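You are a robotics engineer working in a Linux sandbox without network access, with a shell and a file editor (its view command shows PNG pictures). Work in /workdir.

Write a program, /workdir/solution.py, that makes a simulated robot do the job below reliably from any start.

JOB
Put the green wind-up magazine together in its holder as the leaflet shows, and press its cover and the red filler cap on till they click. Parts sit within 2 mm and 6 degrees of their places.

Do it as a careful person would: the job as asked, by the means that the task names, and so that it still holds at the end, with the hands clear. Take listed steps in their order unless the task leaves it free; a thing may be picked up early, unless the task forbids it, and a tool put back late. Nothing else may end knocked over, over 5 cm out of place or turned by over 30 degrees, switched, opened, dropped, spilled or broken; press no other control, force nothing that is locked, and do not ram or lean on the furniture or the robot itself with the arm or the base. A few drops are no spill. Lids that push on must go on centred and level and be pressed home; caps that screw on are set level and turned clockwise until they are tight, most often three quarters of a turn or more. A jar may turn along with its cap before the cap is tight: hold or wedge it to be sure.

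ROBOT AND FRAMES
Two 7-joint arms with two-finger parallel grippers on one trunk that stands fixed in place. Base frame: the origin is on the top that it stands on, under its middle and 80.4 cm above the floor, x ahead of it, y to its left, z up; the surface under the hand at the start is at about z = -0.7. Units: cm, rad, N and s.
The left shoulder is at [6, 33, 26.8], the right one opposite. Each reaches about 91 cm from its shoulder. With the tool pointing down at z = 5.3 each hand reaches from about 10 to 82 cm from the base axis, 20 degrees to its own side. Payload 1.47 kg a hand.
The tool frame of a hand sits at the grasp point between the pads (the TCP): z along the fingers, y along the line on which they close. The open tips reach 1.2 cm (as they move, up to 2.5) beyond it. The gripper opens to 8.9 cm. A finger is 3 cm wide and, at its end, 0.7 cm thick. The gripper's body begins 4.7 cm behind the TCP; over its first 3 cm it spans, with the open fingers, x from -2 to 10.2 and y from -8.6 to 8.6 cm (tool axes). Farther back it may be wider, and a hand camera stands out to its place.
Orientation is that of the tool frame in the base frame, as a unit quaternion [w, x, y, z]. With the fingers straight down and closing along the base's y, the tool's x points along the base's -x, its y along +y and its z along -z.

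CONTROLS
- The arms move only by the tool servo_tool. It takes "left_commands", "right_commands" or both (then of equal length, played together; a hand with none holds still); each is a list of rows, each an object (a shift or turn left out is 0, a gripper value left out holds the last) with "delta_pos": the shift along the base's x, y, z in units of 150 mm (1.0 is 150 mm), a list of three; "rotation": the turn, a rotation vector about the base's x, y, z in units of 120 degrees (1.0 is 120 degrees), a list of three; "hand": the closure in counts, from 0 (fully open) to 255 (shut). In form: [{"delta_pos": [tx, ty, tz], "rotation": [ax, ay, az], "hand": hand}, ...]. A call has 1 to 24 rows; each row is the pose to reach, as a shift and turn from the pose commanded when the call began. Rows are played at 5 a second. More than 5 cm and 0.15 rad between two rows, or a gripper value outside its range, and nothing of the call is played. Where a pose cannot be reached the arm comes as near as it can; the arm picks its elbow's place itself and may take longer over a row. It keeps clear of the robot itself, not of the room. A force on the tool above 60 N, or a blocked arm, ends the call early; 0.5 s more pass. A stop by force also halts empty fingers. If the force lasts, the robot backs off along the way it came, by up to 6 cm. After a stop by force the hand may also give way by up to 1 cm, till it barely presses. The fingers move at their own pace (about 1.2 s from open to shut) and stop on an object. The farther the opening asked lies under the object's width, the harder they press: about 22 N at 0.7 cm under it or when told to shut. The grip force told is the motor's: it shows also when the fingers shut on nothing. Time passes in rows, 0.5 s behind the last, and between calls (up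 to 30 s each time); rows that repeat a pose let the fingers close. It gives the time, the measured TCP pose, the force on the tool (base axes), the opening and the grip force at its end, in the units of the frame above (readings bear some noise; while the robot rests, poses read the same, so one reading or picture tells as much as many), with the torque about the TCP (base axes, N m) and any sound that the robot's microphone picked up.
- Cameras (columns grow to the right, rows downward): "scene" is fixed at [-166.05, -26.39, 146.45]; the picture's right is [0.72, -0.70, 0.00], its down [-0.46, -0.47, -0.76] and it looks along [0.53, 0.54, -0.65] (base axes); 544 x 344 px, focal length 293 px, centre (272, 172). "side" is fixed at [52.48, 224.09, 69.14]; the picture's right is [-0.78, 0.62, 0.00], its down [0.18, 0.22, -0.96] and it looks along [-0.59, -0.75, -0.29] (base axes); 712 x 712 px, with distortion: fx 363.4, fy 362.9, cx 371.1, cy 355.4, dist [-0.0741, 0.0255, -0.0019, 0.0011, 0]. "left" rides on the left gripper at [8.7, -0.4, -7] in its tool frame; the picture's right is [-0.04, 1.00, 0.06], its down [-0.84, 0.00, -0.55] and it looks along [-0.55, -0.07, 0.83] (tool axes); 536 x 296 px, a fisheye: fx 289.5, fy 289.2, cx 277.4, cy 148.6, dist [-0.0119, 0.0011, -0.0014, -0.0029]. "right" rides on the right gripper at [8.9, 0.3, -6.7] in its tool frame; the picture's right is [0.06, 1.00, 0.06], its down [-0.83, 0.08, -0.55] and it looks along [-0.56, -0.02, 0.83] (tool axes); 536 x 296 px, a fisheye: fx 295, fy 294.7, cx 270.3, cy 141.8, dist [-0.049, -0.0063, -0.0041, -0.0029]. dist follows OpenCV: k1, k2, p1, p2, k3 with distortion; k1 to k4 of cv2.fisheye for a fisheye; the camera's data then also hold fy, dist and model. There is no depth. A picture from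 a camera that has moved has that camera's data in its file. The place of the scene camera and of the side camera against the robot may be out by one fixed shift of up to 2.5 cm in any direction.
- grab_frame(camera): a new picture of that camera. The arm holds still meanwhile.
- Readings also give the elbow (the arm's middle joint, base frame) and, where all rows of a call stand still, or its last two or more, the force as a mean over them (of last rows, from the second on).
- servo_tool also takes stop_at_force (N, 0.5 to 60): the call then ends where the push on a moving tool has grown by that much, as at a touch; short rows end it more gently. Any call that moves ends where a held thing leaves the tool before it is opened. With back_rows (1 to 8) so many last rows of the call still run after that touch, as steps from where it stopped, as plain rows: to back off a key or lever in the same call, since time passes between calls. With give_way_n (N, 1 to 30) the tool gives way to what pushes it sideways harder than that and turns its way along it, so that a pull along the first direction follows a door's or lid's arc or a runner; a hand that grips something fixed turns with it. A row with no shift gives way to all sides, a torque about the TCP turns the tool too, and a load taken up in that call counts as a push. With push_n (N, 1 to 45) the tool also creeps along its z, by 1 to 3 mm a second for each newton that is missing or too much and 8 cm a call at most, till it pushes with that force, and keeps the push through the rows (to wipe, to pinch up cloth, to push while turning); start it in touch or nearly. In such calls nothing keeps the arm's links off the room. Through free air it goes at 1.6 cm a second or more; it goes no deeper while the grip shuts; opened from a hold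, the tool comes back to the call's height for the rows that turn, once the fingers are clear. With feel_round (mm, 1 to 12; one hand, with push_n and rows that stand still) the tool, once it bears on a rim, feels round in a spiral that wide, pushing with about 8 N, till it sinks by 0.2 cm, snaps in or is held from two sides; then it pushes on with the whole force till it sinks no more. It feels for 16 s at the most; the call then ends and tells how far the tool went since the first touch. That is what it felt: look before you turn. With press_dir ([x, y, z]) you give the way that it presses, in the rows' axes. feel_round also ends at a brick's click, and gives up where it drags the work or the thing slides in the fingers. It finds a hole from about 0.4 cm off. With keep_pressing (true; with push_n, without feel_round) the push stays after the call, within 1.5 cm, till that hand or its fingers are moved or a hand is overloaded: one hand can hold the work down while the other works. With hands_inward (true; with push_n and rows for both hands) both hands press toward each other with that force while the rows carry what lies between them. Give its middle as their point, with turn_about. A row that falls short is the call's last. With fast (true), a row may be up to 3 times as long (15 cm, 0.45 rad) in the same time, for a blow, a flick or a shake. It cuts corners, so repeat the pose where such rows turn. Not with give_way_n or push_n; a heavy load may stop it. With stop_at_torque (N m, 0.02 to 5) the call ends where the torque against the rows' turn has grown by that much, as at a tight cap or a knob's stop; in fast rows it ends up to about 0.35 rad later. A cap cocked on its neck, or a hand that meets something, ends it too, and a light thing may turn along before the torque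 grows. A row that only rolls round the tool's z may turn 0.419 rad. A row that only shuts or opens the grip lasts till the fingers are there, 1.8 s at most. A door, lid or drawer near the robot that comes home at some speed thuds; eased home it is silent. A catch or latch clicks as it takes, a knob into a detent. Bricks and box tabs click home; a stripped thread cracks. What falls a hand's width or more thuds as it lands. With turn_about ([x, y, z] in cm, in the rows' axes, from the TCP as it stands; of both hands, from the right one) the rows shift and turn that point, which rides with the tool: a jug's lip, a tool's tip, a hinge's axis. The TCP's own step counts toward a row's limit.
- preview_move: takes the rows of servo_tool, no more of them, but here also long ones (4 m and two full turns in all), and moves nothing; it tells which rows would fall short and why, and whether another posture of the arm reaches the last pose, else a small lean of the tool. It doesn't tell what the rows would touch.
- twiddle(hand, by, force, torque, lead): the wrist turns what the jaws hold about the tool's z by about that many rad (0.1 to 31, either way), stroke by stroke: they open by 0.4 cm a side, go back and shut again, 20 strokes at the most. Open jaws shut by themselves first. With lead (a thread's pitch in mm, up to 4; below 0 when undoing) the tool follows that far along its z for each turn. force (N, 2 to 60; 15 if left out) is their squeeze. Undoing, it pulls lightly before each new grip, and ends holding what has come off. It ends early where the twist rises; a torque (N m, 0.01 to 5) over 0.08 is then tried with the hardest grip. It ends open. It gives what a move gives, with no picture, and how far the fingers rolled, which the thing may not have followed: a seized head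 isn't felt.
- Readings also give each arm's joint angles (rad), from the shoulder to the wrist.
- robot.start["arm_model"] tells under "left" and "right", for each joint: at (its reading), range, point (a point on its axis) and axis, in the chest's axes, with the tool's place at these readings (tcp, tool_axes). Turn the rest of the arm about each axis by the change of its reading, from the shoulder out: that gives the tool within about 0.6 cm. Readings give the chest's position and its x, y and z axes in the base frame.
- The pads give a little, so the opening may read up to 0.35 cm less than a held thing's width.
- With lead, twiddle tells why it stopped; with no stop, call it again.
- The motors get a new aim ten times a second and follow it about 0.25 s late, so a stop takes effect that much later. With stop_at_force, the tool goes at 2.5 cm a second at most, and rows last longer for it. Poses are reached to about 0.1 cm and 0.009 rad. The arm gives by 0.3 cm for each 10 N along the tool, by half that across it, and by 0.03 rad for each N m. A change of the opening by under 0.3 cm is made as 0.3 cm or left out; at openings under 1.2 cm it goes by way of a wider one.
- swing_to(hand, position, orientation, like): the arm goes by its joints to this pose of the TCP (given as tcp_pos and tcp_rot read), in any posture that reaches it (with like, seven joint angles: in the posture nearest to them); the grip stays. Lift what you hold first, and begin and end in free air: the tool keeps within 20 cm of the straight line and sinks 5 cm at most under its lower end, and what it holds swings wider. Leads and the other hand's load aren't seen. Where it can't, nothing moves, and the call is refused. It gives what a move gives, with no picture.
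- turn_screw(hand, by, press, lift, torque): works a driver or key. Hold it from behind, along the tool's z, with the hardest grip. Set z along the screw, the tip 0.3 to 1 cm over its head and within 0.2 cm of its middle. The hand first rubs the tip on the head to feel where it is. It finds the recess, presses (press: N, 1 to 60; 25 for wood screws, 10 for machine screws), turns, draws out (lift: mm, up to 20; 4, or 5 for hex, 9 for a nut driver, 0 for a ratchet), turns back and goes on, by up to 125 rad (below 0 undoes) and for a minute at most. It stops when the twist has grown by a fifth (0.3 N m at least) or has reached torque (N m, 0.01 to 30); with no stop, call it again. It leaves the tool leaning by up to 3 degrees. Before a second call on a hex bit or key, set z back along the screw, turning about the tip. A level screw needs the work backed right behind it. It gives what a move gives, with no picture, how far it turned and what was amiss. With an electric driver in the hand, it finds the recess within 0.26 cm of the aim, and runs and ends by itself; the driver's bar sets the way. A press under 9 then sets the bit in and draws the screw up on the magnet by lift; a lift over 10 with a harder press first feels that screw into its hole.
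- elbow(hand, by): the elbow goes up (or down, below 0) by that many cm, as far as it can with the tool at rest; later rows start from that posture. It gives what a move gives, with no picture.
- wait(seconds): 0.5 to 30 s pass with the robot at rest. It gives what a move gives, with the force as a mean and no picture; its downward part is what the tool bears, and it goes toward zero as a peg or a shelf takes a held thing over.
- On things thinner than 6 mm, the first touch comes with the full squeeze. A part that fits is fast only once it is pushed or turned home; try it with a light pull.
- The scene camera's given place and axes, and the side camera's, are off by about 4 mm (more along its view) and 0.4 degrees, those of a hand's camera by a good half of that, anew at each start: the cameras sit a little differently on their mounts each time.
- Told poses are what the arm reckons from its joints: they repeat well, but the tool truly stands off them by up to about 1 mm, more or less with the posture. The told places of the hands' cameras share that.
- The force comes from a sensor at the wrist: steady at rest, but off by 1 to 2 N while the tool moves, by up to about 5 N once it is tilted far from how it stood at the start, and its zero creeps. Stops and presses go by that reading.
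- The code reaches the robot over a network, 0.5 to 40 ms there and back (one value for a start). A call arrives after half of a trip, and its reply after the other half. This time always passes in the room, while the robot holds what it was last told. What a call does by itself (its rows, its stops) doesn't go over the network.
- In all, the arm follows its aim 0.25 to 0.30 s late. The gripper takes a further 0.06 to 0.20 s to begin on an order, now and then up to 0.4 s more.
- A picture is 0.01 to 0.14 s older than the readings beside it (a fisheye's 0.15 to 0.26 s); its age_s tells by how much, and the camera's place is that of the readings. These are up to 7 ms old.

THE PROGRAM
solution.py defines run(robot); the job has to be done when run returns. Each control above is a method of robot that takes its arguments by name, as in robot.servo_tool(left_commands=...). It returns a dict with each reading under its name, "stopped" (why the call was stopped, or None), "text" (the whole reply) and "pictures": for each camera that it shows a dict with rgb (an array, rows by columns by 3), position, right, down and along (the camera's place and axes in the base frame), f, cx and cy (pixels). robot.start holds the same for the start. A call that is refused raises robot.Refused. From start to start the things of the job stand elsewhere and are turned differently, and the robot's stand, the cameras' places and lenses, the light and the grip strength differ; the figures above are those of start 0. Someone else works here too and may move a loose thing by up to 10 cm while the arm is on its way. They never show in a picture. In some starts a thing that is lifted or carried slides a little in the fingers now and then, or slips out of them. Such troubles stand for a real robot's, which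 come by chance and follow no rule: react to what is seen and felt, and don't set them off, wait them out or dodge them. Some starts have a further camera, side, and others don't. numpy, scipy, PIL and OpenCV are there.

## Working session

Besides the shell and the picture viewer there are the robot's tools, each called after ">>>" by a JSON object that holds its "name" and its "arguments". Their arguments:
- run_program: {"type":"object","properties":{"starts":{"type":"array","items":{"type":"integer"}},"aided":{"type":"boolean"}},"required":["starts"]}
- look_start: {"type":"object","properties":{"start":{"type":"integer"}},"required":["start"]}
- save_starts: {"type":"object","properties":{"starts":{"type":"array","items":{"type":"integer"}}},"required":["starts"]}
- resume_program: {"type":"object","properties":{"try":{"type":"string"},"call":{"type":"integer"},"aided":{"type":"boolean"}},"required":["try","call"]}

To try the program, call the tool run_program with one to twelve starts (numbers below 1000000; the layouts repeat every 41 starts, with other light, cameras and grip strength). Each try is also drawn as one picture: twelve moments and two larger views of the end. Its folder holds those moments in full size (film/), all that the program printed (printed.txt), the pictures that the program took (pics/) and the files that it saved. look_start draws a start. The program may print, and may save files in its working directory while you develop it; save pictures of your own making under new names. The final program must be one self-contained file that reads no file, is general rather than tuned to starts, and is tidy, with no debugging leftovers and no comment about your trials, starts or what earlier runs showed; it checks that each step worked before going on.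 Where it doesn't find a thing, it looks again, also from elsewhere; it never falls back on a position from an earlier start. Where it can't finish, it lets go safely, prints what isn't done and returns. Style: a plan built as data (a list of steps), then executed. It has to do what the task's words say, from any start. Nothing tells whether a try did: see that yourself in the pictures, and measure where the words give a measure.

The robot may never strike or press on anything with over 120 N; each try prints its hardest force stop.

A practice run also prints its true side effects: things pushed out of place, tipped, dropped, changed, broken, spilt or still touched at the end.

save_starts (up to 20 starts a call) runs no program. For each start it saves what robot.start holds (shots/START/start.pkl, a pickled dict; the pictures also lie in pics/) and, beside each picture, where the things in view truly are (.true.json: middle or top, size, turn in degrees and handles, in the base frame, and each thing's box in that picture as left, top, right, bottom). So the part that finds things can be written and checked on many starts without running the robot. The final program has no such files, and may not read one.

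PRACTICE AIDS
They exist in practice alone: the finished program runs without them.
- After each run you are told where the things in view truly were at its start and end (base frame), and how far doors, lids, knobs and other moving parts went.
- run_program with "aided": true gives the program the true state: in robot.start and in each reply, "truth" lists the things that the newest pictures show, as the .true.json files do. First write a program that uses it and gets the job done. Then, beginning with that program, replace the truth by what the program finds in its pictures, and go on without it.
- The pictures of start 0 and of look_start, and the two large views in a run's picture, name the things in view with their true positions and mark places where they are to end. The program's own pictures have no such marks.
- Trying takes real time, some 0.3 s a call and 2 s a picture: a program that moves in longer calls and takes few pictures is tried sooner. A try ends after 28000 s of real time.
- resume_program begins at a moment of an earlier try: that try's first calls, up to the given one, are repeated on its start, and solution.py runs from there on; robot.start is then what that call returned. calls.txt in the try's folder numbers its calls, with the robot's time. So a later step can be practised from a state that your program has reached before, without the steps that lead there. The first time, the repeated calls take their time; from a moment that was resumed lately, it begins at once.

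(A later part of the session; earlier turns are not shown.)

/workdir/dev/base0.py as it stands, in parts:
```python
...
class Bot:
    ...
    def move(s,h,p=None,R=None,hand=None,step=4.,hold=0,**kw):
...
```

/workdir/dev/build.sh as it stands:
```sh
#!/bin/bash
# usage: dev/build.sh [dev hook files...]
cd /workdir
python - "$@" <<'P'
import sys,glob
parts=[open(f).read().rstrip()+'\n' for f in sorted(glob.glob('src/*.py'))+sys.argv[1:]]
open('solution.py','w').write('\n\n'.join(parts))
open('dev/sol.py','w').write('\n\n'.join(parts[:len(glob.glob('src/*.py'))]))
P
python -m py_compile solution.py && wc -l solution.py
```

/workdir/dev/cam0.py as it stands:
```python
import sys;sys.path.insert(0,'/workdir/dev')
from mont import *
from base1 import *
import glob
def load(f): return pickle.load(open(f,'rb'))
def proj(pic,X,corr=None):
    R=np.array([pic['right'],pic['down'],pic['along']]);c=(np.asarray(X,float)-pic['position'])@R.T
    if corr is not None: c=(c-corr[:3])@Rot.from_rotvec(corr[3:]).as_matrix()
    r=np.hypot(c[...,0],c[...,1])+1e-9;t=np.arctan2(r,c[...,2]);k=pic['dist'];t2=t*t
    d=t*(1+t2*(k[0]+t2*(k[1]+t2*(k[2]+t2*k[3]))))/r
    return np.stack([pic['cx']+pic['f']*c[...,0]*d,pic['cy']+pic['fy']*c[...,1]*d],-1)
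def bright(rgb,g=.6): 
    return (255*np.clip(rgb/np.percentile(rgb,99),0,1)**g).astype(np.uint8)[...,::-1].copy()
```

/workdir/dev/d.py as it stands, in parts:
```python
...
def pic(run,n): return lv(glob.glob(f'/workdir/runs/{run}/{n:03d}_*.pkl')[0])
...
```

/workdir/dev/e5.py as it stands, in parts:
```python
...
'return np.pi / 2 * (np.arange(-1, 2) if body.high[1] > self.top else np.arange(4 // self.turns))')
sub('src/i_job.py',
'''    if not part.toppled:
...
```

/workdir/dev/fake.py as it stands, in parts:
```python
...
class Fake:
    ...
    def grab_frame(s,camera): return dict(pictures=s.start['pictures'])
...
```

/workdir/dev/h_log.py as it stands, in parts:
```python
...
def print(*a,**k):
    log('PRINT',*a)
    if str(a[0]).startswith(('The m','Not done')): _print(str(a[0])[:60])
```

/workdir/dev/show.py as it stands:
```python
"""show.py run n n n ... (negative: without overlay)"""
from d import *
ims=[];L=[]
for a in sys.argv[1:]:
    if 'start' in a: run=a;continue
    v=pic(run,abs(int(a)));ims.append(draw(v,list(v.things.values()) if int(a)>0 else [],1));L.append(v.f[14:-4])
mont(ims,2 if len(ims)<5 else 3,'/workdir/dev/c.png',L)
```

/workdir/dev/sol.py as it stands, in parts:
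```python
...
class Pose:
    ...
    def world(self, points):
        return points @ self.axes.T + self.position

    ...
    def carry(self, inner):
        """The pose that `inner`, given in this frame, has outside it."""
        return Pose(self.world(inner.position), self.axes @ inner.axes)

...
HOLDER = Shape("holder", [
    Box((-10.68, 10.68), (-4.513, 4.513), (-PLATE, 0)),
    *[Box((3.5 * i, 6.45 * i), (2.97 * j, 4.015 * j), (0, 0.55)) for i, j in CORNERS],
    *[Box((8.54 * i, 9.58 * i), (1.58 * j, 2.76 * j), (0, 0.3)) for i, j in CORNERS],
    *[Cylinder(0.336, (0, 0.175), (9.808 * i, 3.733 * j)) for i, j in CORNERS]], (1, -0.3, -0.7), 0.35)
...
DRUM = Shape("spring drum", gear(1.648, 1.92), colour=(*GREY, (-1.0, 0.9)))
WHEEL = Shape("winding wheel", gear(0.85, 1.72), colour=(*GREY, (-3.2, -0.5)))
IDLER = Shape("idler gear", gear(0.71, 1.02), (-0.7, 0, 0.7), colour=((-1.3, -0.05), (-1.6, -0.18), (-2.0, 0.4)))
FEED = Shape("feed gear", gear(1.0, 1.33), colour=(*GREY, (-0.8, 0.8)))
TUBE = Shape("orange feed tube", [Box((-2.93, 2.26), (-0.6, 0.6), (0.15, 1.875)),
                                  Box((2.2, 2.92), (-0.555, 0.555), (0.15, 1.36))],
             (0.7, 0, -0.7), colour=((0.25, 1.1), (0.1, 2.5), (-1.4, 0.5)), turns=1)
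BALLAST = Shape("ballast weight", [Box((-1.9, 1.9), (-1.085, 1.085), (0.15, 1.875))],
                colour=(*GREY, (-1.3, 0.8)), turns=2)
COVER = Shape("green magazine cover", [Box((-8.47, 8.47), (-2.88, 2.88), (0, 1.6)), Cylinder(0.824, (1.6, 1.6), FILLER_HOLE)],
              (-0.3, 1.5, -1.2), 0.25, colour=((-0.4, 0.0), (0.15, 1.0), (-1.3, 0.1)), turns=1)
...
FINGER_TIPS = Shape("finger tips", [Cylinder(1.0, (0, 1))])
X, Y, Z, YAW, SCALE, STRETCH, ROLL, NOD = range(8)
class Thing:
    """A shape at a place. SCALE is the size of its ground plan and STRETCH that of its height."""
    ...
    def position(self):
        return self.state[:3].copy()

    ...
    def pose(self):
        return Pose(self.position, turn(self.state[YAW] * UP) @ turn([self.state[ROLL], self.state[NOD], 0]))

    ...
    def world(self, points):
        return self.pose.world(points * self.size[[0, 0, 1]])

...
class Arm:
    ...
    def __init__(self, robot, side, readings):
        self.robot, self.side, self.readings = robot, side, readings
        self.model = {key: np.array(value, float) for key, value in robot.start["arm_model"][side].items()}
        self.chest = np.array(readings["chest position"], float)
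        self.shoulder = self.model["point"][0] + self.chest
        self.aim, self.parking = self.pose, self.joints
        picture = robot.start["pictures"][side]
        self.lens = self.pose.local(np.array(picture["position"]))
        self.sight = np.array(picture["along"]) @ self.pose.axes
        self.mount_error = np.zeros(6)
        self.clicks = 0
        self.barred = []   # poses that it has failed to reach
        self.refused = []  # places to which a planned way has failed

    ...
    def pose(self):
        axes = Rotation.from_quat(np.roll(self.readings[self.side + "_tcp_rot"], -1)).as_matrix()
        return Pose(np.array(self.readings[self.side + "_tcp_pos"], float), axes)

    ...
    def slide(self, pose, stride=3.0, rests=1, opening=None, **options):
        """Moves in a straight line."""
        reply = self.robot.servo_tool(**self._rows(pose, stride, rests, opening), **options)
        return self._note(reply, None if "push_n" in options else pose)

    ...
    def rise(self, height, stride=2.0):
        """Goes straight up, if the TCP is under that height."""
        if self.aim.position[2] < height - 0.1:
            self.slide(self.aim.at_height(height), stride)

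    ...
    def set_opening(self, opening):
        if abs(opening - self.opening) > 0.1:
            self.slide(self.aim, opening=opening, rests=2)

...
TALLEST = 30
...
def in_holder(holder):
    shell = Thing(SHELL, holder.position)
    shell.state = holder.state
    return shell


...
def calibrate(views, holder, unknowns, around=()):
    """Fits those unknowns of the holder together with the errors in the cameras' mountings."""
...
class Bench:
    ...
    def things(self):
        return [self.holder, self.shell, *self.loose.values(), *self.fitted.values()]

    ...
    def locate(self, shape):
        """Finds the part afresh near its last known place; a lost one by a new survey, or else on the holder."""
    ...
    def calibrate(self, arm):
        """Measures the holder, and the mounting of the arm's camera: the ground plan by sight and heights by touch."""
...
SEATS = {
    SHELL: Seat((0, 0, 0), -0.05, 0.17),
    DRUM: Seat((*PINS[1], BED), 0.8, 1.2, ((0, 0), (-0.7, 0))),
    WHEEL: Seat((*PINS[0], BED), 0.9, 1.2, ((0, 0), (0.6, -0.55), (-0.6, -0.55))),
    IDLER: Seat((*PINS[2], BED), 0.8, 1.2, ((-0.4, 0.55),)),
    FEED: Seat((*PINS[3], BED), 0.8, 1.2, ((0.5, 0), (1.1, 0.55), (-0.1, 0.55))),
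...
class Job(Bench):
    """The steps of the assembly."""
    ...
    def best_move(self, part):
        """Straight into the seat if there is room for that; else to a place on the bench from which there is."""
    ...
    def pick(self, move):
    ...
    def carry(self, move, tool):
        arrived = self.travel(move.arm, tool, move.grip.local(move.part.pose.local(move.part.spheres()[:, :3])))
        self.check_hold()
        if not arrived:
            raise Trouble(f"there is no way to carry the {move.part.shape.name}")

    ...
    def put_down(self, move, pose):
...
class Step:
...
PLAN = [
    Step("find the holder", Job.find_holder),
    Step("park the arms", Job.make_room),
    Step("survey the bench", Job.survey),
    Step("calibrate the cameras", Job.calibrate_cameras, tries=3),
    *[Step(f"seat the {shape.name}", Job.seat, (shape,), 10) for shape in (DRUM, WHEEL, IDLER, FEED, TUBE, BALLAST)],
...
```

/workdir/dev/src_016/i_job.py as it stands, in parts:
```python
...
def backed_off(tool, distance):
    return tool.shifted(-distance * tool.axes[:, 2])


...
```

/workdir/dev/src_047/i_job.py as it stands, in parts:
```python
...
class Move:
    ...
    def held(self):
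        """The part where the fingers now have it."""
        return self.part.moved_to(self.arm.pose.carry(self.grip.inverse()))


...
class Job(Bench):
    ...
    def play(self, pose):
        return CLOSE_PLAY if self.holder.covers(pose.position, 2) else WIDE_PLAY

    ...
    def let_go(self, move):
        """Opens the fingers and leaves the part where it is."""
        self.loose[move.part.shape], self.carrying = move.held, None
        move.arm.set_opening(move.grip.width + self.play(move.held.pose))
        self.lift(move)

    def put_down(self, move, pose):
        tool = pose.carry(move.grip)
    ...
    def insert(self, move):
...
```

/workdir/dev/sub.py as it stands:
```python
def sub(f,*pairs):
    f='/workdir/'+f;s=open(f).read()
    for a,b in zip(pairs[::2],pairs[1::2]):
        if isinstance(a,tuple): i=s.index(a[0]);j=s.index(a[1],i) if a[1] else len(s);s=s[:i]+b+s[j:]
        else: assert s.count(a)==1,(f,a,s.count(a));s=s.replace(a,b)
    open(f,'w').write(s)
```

```bash
cd /workdir; for s in 1047 1037; do dev/dr 047_start$s "lay the cover" "press" 700 | head -2 | tail -1; done
```

```text
== cover on #369|mv right T 2.8 p0.00 |DROP green magazine cover [3.376 3.697 0.   ]|! the is not in the fingers.|bl 5v 0.63 d1 tilt 32 z -0.0 -0.00,-0.02,-0.01 yaw -0 TILT 33|mv right F 1.4 p0.00 |mv right T 2.8 p0.00 |RESULT -0.02,0.05,0.21 yaw 0
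== cover on #334|mv left T 2.8 p0.00 |DROP green magazine cover [3.376 3.697 0.   ]|! the is not in the fingers.|bl 5v 0.77 d1 tilt 15 z -0.0 0.04,-0.01,0.04 yaw -0 TILT 15|mv left F 1.8 p-0.46 |mv left T 2.7 p0.00 |RESULT -0.02,0.07,0.01 yaw -0
```

```bash
cd /workdir; cut -c1-260 dev/h_probe.py | head -20; grep -n "DROP green" -A8 runs/045_start1047/log.txt | cut -c1-120; sed -n 468,486p runs/045_start1047/calls.txt | tr '\n' ';'; ls runs | grep ^035; ls runs/035*/ | head
```

```text
def run(robot):
    T={}
    for c in('left','scene'):
        for x in robot.grab_frame(camera=c).get('truth') or []: T[x['name']]=x
    for n,x in T.items():
        if any(w in n for w in('shell','tube')): print('  ',n,x['centre'],x['foot_top_z'],x['yaw'],x['tilt'])
560:DROP green magazine cover [3.376 3.697 0.   ]
561-  #467 t807.4 servo r [31.02, -0.19, 6.04] F [0.2, 0.0, -1.2] w 7.11 0.1  
562-  #469 t809.6 servo r [31.03, -0.18, 8.01] F [-0.3, 0.0, -1.3] w 7.11 0.0  
563-  #470 t811.7 servo r [31.05, -0.19, 7.99] F [-0.3, 0.0, -1.1] w 0.0 17.4  
564-PRINT Trying to lay the cover on: the green magazine cover is not in the fingers.
565-  #471 t812.9 servo r [31.08, -0.19, 10.59] F [-0.4, 0.1, -1.2] w 0.0 17.6  
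566-  #472 t814.1 swing r [27.23, -5.37, 14.61] F [-0.3, -0.1, -1.0] w 0.0 17.5  
567-  #473 t815.3 swing r [27.38, -2.37, 18.69] F [-0.7, 0.1, -1.1] w 0.0 17.1  
568-  #474 t817.7 servo r [27.38, -2.37, 18.67] F [-0.7, 0.0, -1.2] w 8.89 0.0  
468 808.4 s wait;469 809.6 s servo_tool;470 811.7 s servo_tool;471 812.9 s servo_tool;472 814.1 s swing_to;473 815.3 s swing_to;474 817.7 s servo_tool;475 818.7 s wait;476 818.7 s grab_frame;477 823.1 s swing_to;478 824.1 s wait;479 824.1 s grab_frame;480 825.7 s swing_to;481 826.9 s swing_to;482 827.9 s wait;483 827.9 s grab_frame;484 830.9 s swing_to;485 831.9 s wait;486 831.9 s grab_frame;035_start1028
calls.txt
film.png
printed.txt
solution.py
```

```bash
cd /workdir; cat > dev/h_resume.py <<'E'
def mark(job):
    for shape in (DRUM, WHEEL, IDLER, FEED, TUBE, BALLAST):
        job.loose.pop(shape,None);job.fitted[shape]=Thing(shape, job.shell.world(np.array(SEATS[shape].at)), job.holder.state[YAW], job.holder.size)
def lose(job):
    job.loose.pop(COVER,None);job.calibrate(job.arms[0]);mark(job)
    job.loose[COVER]=job.upset[COVER]=Thing(COVER,np.array([31,-.2,job.level]),job.holder.state[YAW],job.holder.size)
Job.free_places=(lambda f:lambda s,p,*a:(t for t in f(s,p,*a) if p.shape is not FINGER_TIPS or t.position[0]<25))(Job.free_places)
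PLAN[:]=[*PLAN[:2],Step('mark',mark),PLAN[2],Step('calibrate',lose),*PLAN[-4:]]
_run2=run
def run(robot):
    P={c:robot.grab_frame(camera=c)['pictures'][c] for c in('left','right')}
    robot.start['pictures']=P
    robot.start.setdefault('arm_model',MODEL)
    _run2(robot)
E
python - <<'E'
import pickle,json
s=pickle.load(open('shots/22/start.pkl','rb'));open('dev/h_resume.py','a').write('MODEL='+repr(json.loads(json.dumps(s['arm_model'],default=lambda a:a.tolist())))+'\n')
E
dev/build.sh dev/h_log.py dev/h_resume.py
```

```text
2163 solution.py
```

>>> {"name": "resume_program", "arguments": {"try": "045_start1047", "call": 475, "aided": true}}

```text
start 1047: the program ran to its end; ended at 865 s after 24 calls; force stops 0; side effects: none; picture: runs/048_start1047/film.png
truly, at the start (base frame, cm): winding wheel middle [12.8, 25.6, 0.4], turned -62.0 degrees; spring drum middle [15.9, 2.7, 0.4], turned 38.0 degrees; idler gear middle [28.0, -11.9, 0.4], turned -138.0 degrees; feed gear middle [28.5, -19.3, 0.4], turned -95.0 degrees; orange feed tube middle [30.6, 27.8, 0.4], turned -40.0 degrees; ballast weight middle [45.9, 7.5, 0.4], turned -61.0 degrees; green magazine cover middle [36.4, 7.9, 0.3], turned -96.0 degrees; red filler cap middle [17.4, -8.4, 0.3], turned -174.0 degrees; magazine leaflet middle [64.5, 1.8, 12.7], turned -87.0 degrees; green magazine shell middle [27.0, 3.0, 1.4], turned -86.0 degrees
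truly, at the end (base frame, cm): winding wheel middle [26.5, 11.2, 2.6], turned 175.0 degrees; spring drum middle [26.8, 6.5, 1.6], turned 176.0 degrees; idler gear middle [25.9, 3.7, 1.6], turned -121.0 degrees; feed gear middle [27.1, 1.7, 1.6], turned -61.0 degrees; orange feed tube middle [29.2, -2.9, 1.6], turned -86.0 degrees; ballast weight middle [26.6, -2.6, 1.6], turned 94.0 degrees; green magazine cover middle [33.6, -0.3, 2.4], turned -90.0 degrees; red filler cap middle [17.4, -8.4, 0.3], turned -174.0 degrees; green magazine shell middle [27.0, 3.0, 1.4], turned -86.0 degrees
Not done: find the holder; park the arms; mark; survey the b
```

```bash
cd /workdir; cat >> dev/h_resume.py <<'E'
def know(job):
    for arm in job.arms: arm.rise(TALLEST+8,3.0);arm.parking=arm.joints
    job.holder=Thing(HOLDER,np.zeros(3));job.holder.state[:]=HS;job.shell=in_holder(job.holder)
def relay(job):
    for a in job.arms: a.mount_error[:]=ME[a.side]
    job.holder.state[:]=HS;mark(job)
    job.loose[COVER]=job.upset[COVER]=Thing(COVER,np.array([31,-.2,job.level]),job.holder.state[YAW],job.holder.size)
    m=job.best_move(job.locate(COVER));job.pick(m);job.put_down(m,job.holder.pose.carry(m.goal));job.best_move(job.locate(COVER))
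PLAN[:]=[Step('find',know),*PLAN[1:4],Step('relay',relay,tries=1)]
E
cd dev; python - <<'E' >> h_resume.py
from d import *
v=pic('045_start1047',81);print('HS=',v.things['holder'].state.tolist());print('ME=',{k:x.tolist() for k,x in load(v.f)['me'].items()})
E
cd ..; dev/build.sh dev/h_log.py dev/h_resume.py
```

```text
2174 solution.py
```

>>> {"name": "resume_program", "arguments": {"try": "045_start1047", "call": 475, "aided": true}}

```text
start 1047: the program ran to its end; ended at 1084 s after 116 calls; force stops 0; side effects: none; picture: runs/049_start1047/film.png
truly, at the start (base frame, cm): winding wheel middle [12.8, 25.6, 0.4], turned -62.0 degrees; spring drum middle [15.9, 2.7, 0.4], turned 38.0 degrees; idler gear middle [28.0, -11.9, 0.4], turned -138.0 degrees; feed gear middle [28.5, -19.3, 0.4], turned -95.0 degrees; orange feed tube middle [30.6, 27.8, 0.4], turned -40.0 degrees; ballast weight middle [45.9, 7.5, 0.4], turned -61.0 degrees; green magazine cover middle [36.4, 7.9, 0.3], turned -96.0 degrees; red filler cap middle [17.4, -8.4, 0.3], turned -174.0 degrees; magazine leaflet middle [64.5, 1.8, 12.7], turned -87.0 degrees; green magazine shell middle [27.0, 3.0, 1.4], turned -86.0 degrees
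truly, at the end (base frame, cm): winding wheel middle [26.5, 11.2, 2.6], turned 175.0 degrees; spring drum middle [26.8, 6.5, 1.6], turned 176.0 degrees; idler gear middle [25.9, 3.7, 1.6], turned -121.0 degrees; feed gear middle [27.1, 1.7, 1.6], turned -61.0 degrees; orange feed tube middle [29.2, -2.9, 1.6], turned -86.0 degrees; ballast weight middle [26.6, -2.6, 1.6], turned 94.0 degrees; green magazine cover middle [46.5, -0.2, 0.3], turned -60.0 degrees
The magazine is assembled.
```

```bash
cd /workdir; dev/dr 049_start1047 relay zzz 700; grep -i "heard" runs/049_start1047/log.txt | cut -c1-160 | head -3; grep "RESULT" runs/045_start1047/log.txt | head -2; cd dev; python -c "
from d import *
print([pic('045_start1047',n).T['winding wheel']['centre'] for n in(76,81,160)])"; cd ..; dev/build.sh; rm -rf dev/src_047 dev/src_050; cp -r src dev/src_050; cmp solution.py dev/sol.py && md5sum solution.py
```

```text
===== relay #39|bl 5v 0.72 d3 tilt 90 z -0.0 -0.07,-0.08,-0.02 yaw 0 TILT 90|mv left F 3.9 p0.00 RIGHTING|bl 5v 0.38 d1 tilt 0 z -0.4 -0.12,0.01,0.47 yaw 0 TILT 180|bl 5v 0.24 d4 tilt 59 z 0.0 17.04,-3.46,-2.19 yaw -154 TILT 180|mv left F 1.7 p0.00 |PRINT The magazine is assembled.|

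RESULT true -0.01,-0.05,0.01
RESULT true -0.07,-0.00,0.01
[[26.6, 10.2, 1.6], [26.6, 10.2, 1.6], [26.6, 10.2, 1.6]]
2076 solution.py
2f9f1e0e36bd19b2ce8b9354b771249d  solution.py
```

```bash
cd /workdir; sed -n '/===== relay/,$p' runs/049_start1047/log.txt | grep -vE "swing|route" | sed -n 1,40p | cut -c1-130; cd dev; N=$(ls ../runs/049_start1047/*relay.pkl | sed 's/.*\///;s/_relay.pkl//' | sed 's/^0*//' | sed -n '3,10p' | tr '\n' ' '); OMP_NUM_THREADS=1 python show.py 049_start1047 $N
```

```text
===== relay #39
  #43 pic 007_relay
find_part green magazine cover [0.20] true 0.85,-5.67,2.12 yaw 177 TILT 90 (0.2s)
  #48 pic 008_relay
find_part green magazine cover [0.26] true 0.85,-5.67,2.12 yaw 177 TILT 90 (0.4s)
  #52 pic 009_relay
  #55 pic 010_relay
  #58 pic 011_relay
best_lie 5v 0.72 d3 tilt 90 z -0.0 true -0.07,-0.08,-0.02 yaw 0 TILT 90 (54s)
find_part red filler cap [0.82] true -0.15,-0.08,-0.00 (0.2s)
best_move green magazine cover left seat=False room 3.9 pitch 0.00 RIGHTING (1.2s)
  #59 t936.5 servo l [29.76, 0.86, 11.03] F [0.1, -0.2, 0.1] w 2.2 0.1  
  #62 pic 012_relay
support sight_part green magazine cover 0.60 true -0.03,-0.05,-0.01 yaw 0 TILT 90 (0.0s)
  #63 t946.4 servo l [33.68, -0.26, 8.35] F [0.2, -0.1, 0.3] w 2.2 0.0 {'stop_at_force': 6} 
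  #65 pic 013_relay
support sight_part green magazine cover 0.67 true -0.06,-0.05,-0.01 yaw 0 TILT 90 (0.0s)
  #66 t949.0 servo l [33.69, -0.25, 7.41] F [0.1, -0.3, 0.2] w 2.2 0.0 {'stop_at_force': 6} 
  #67 t952.5 servo l [33.67, -0.25, 5.33] F [0.1, -0.4, 0.1] w 2.2 0.0 {'stop_at_force': 3.5} 
lower pick -0.06 xy [ 0.008 -0.002] (0.0s)
  #68 t954.1 servo l [33.67, -0.25, 5.35] F [0.2, -0.6, 0.4] w 1.52 28.0  
  #69 t955.8 servo l [33.63, -0.25, 9.56] F [0.0, -0.3, -0.4] w 1.52 28.0  
  #72 t968.0 servo l [40.69, -3.5, 4.96] F [0.2, -0.4, 1.0] w 1.52 28.2 {'stop_at_force': 3.5} {'stopped': "stopped in row 22 (lef
lower put_down -0.01 xy [-0.024 -0.015] (0.0s)
  #73 t969.6 servo l [40.69, -3.5, 4.96] F [0.1, -0.1, 0.2] w 3.0 0.0  
  #74 t971.3 servo l [40.72, -3.51, 9.06] F [0.1, -0.3, 0.0] w 3.0 0.0  
  #77 t979.6 servo l [37.02, -5.48, 19.18] F [0.0, -0.2, 0.0] w 8.85 0.1  
  #79 pic 014_relay
find_part green magazine cover [0.59] true 0.12,0.06,0.02 yaw -178 TILT 180 (0.2s)
  #84 pic 015_relay
find_part green magazine cover [0.74] true 0.12,0.06,0.02 yaw -178 TILT 180 (0.4s)
  #90 pic 016_relay
  #93 pic 017_relay
  #96 pic 018_relay
best_lie 5v 0.38 d1 tilt 0 z -0.4 true -0.12,0.01,0.47 yaw 0 TILT 180 (26s)
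  #99 pic 019_relay
  #102 pic 020_relay
  #105 pic 021_relay
best_lie 5v 0.24 d4 tilt 59 z 0.0 true 17.04,-3.46,-2.19 yaw -154 TILT 180 (53s)
find_part red filler cap [0.69] true -0.15,-0.08,-0.00 (0.2s)
```

View /workdir/dev/c.png

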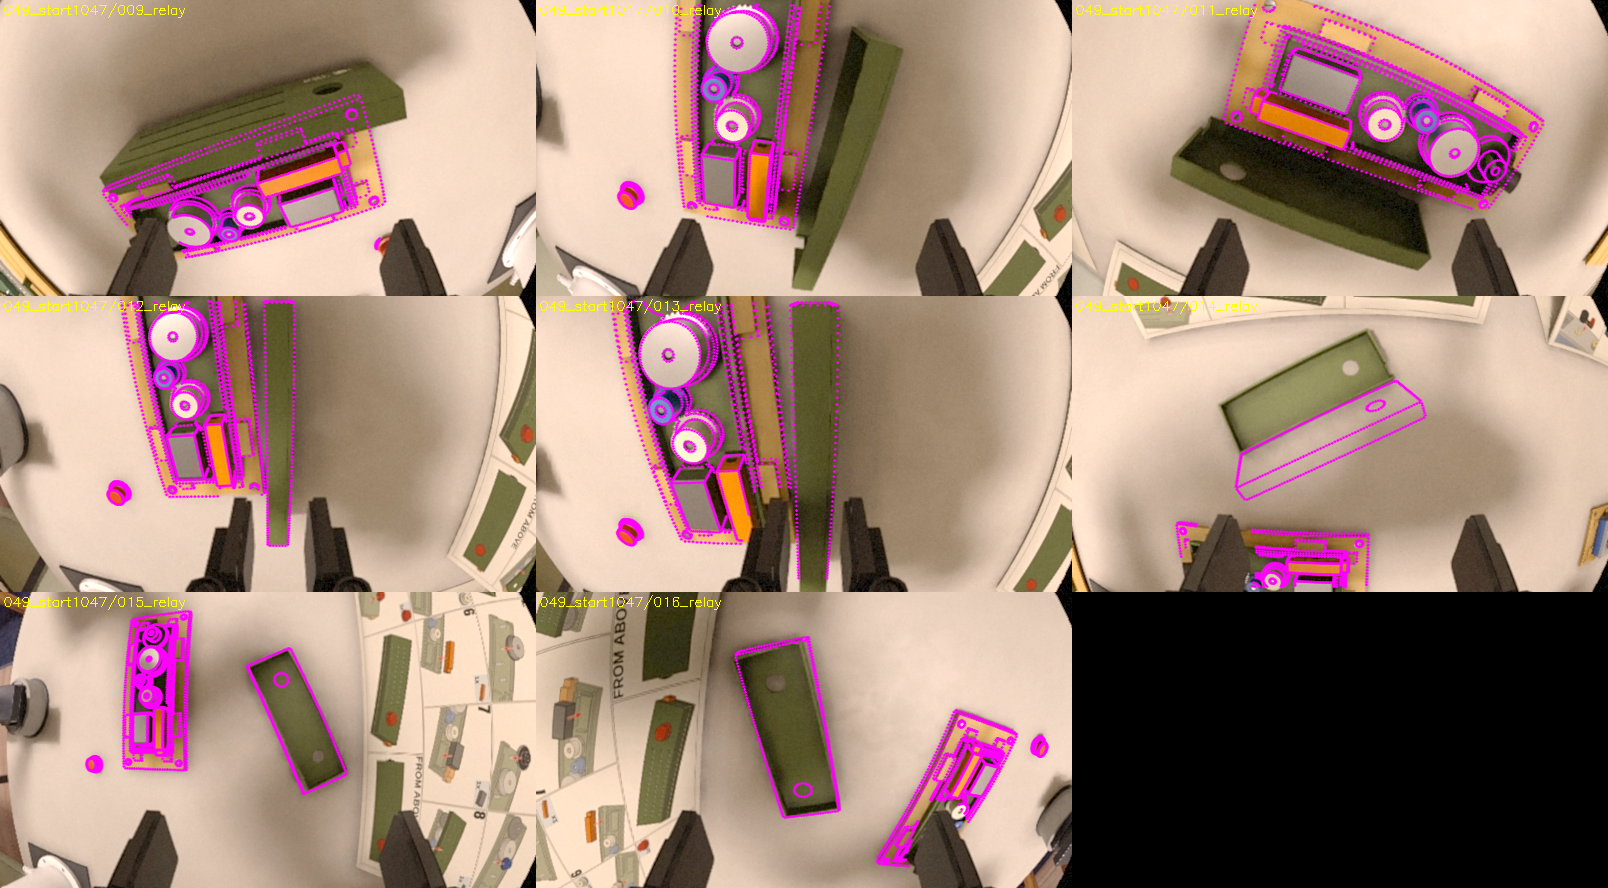

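```bash
cd /workdir; python - <<'E'
import sys;sys.path.insert(0,'dev')
from sub import sub
sub('src/i_job.py',
'''        move.arm.set_opening(move.grip.width + self.play(move.held.pose))
''','''        move.arm.set_opening(move.grip.width + self.play(move.held.pose))
        if abs(move.arm.aim.axes[2, 1]) > 0.3:  # a finger that lies under the part must not lift it
            move.arm.slide(move.arm.aim.backed_off(3.5), 0.4)
''')
E
dev/build.sh dev/h_log.py dev/h_resume.py
```

```text
2176 solution.py
```

>>> {"name": "resume_program", "arguments": {"try": "045_start1047", "call": 475, "aided": true}}

```text
start 1047: the program ran to its end; ended at 1049 s after 109 calls; force stops 0; side effects: none; picture: runs/050_start1047/film.png
truly, at the start (base frame, cm): winding wheel middle [12.8, 25.6, 0.4], turned -62.0 degrees; spring drum middle [15.9, 2.7, 0.4], turned 38.0 degrees; idler gear middle [28.0, -11.9, 0.4], turned -138.0 degrees; feed gear middle [28.5, -19.3, 0.4], turned -95.0 degrees; orange feed tube middle [30.6, 27.8, 0.4], turned -40.0 degrees; ballast weight middle [45.9, 7.5, 0.4], turned -61.0 degrees; green magazine cover middle [36.4, 7.9, 0.3], turned -96.0 degrees; red filler cap middle [17.4, -8.4, 0.3], turned -174.0 degrees; magazine leaflet middle [64.5, 1.8, 12.7], turned -87.0 degrees; green magazine shell middle [27.0, 3.0, 1.4], turned -86.0 degrees
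truly, at the end (base frame, cm): winding wheel middle [26.5, 11.2, 2.6], turned 175.0 degrees; spring drum middle [26.8, 6.5, 1.6], turned 176.0 degrees; idler gear middle [25.9, 3.7, 1.6], turned -121.0 degrees; feed gear middle [27.1, 1.7, 1.6], turned -61.0 degrees; orange feed tube middle [29.2, -2.9, 1.6], turned -86.0 degrees; ballast weight middle [26.6, -2.6, 1.6], turned 94.0 degrees; green magazine cover middle [40.5, -3.6, 0.3], turned -61.0 degrees; red filler cap middle [17.4, -8.4, 0.3], turned -174.0 degrees
The magazine is assembled.
```

```bash
cd /workdir; dev/dr 050_start1047 relay zzz 700; grep -ic "heard" runs/050_start1047/log.txt; cd dev; OMP_NUM_THREADS=1 python show.py 050_start1047 -14 -16
```

```text
===== relay #39|bl 5v 0.71 d3 tilt 90 z -0.0 -0.06,-0.09,-0.02 yaw 0 TILT 90|mv left F 3.9 p0.00 RIGHTING|bl 5v 0.71 d0 tilt 0 z -0.0 -0.03,-0.04,0.02 yaw 0|mv left T 2.8 p0.00 |PRINT The magazine is assembled.|

0
```

View /workdir/dev/c.png

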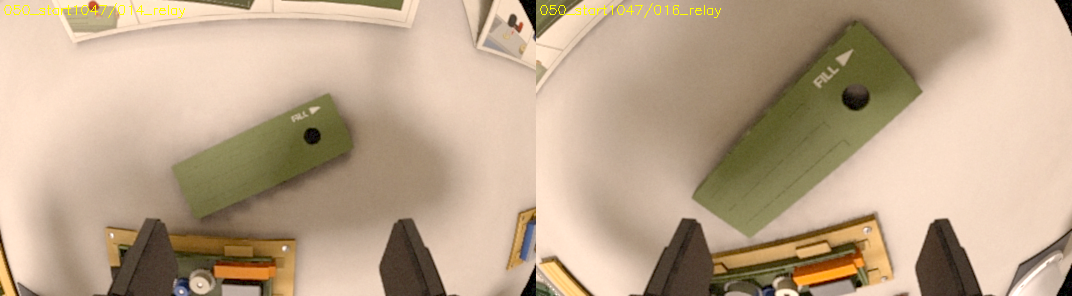

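```bash
cd /workdir; dev/build.sh; rm -rf dev/src_050; cp -r src dev/src_051; cmp solution.py dev/sol.py && md5sum solution.py; grep -cE "TRUTH|truth|pickle|open\(" solution.py
```

```text
2078 solution.py
b2bda3cfdaff7df26dea7339e22e7286  solution.py
0
```

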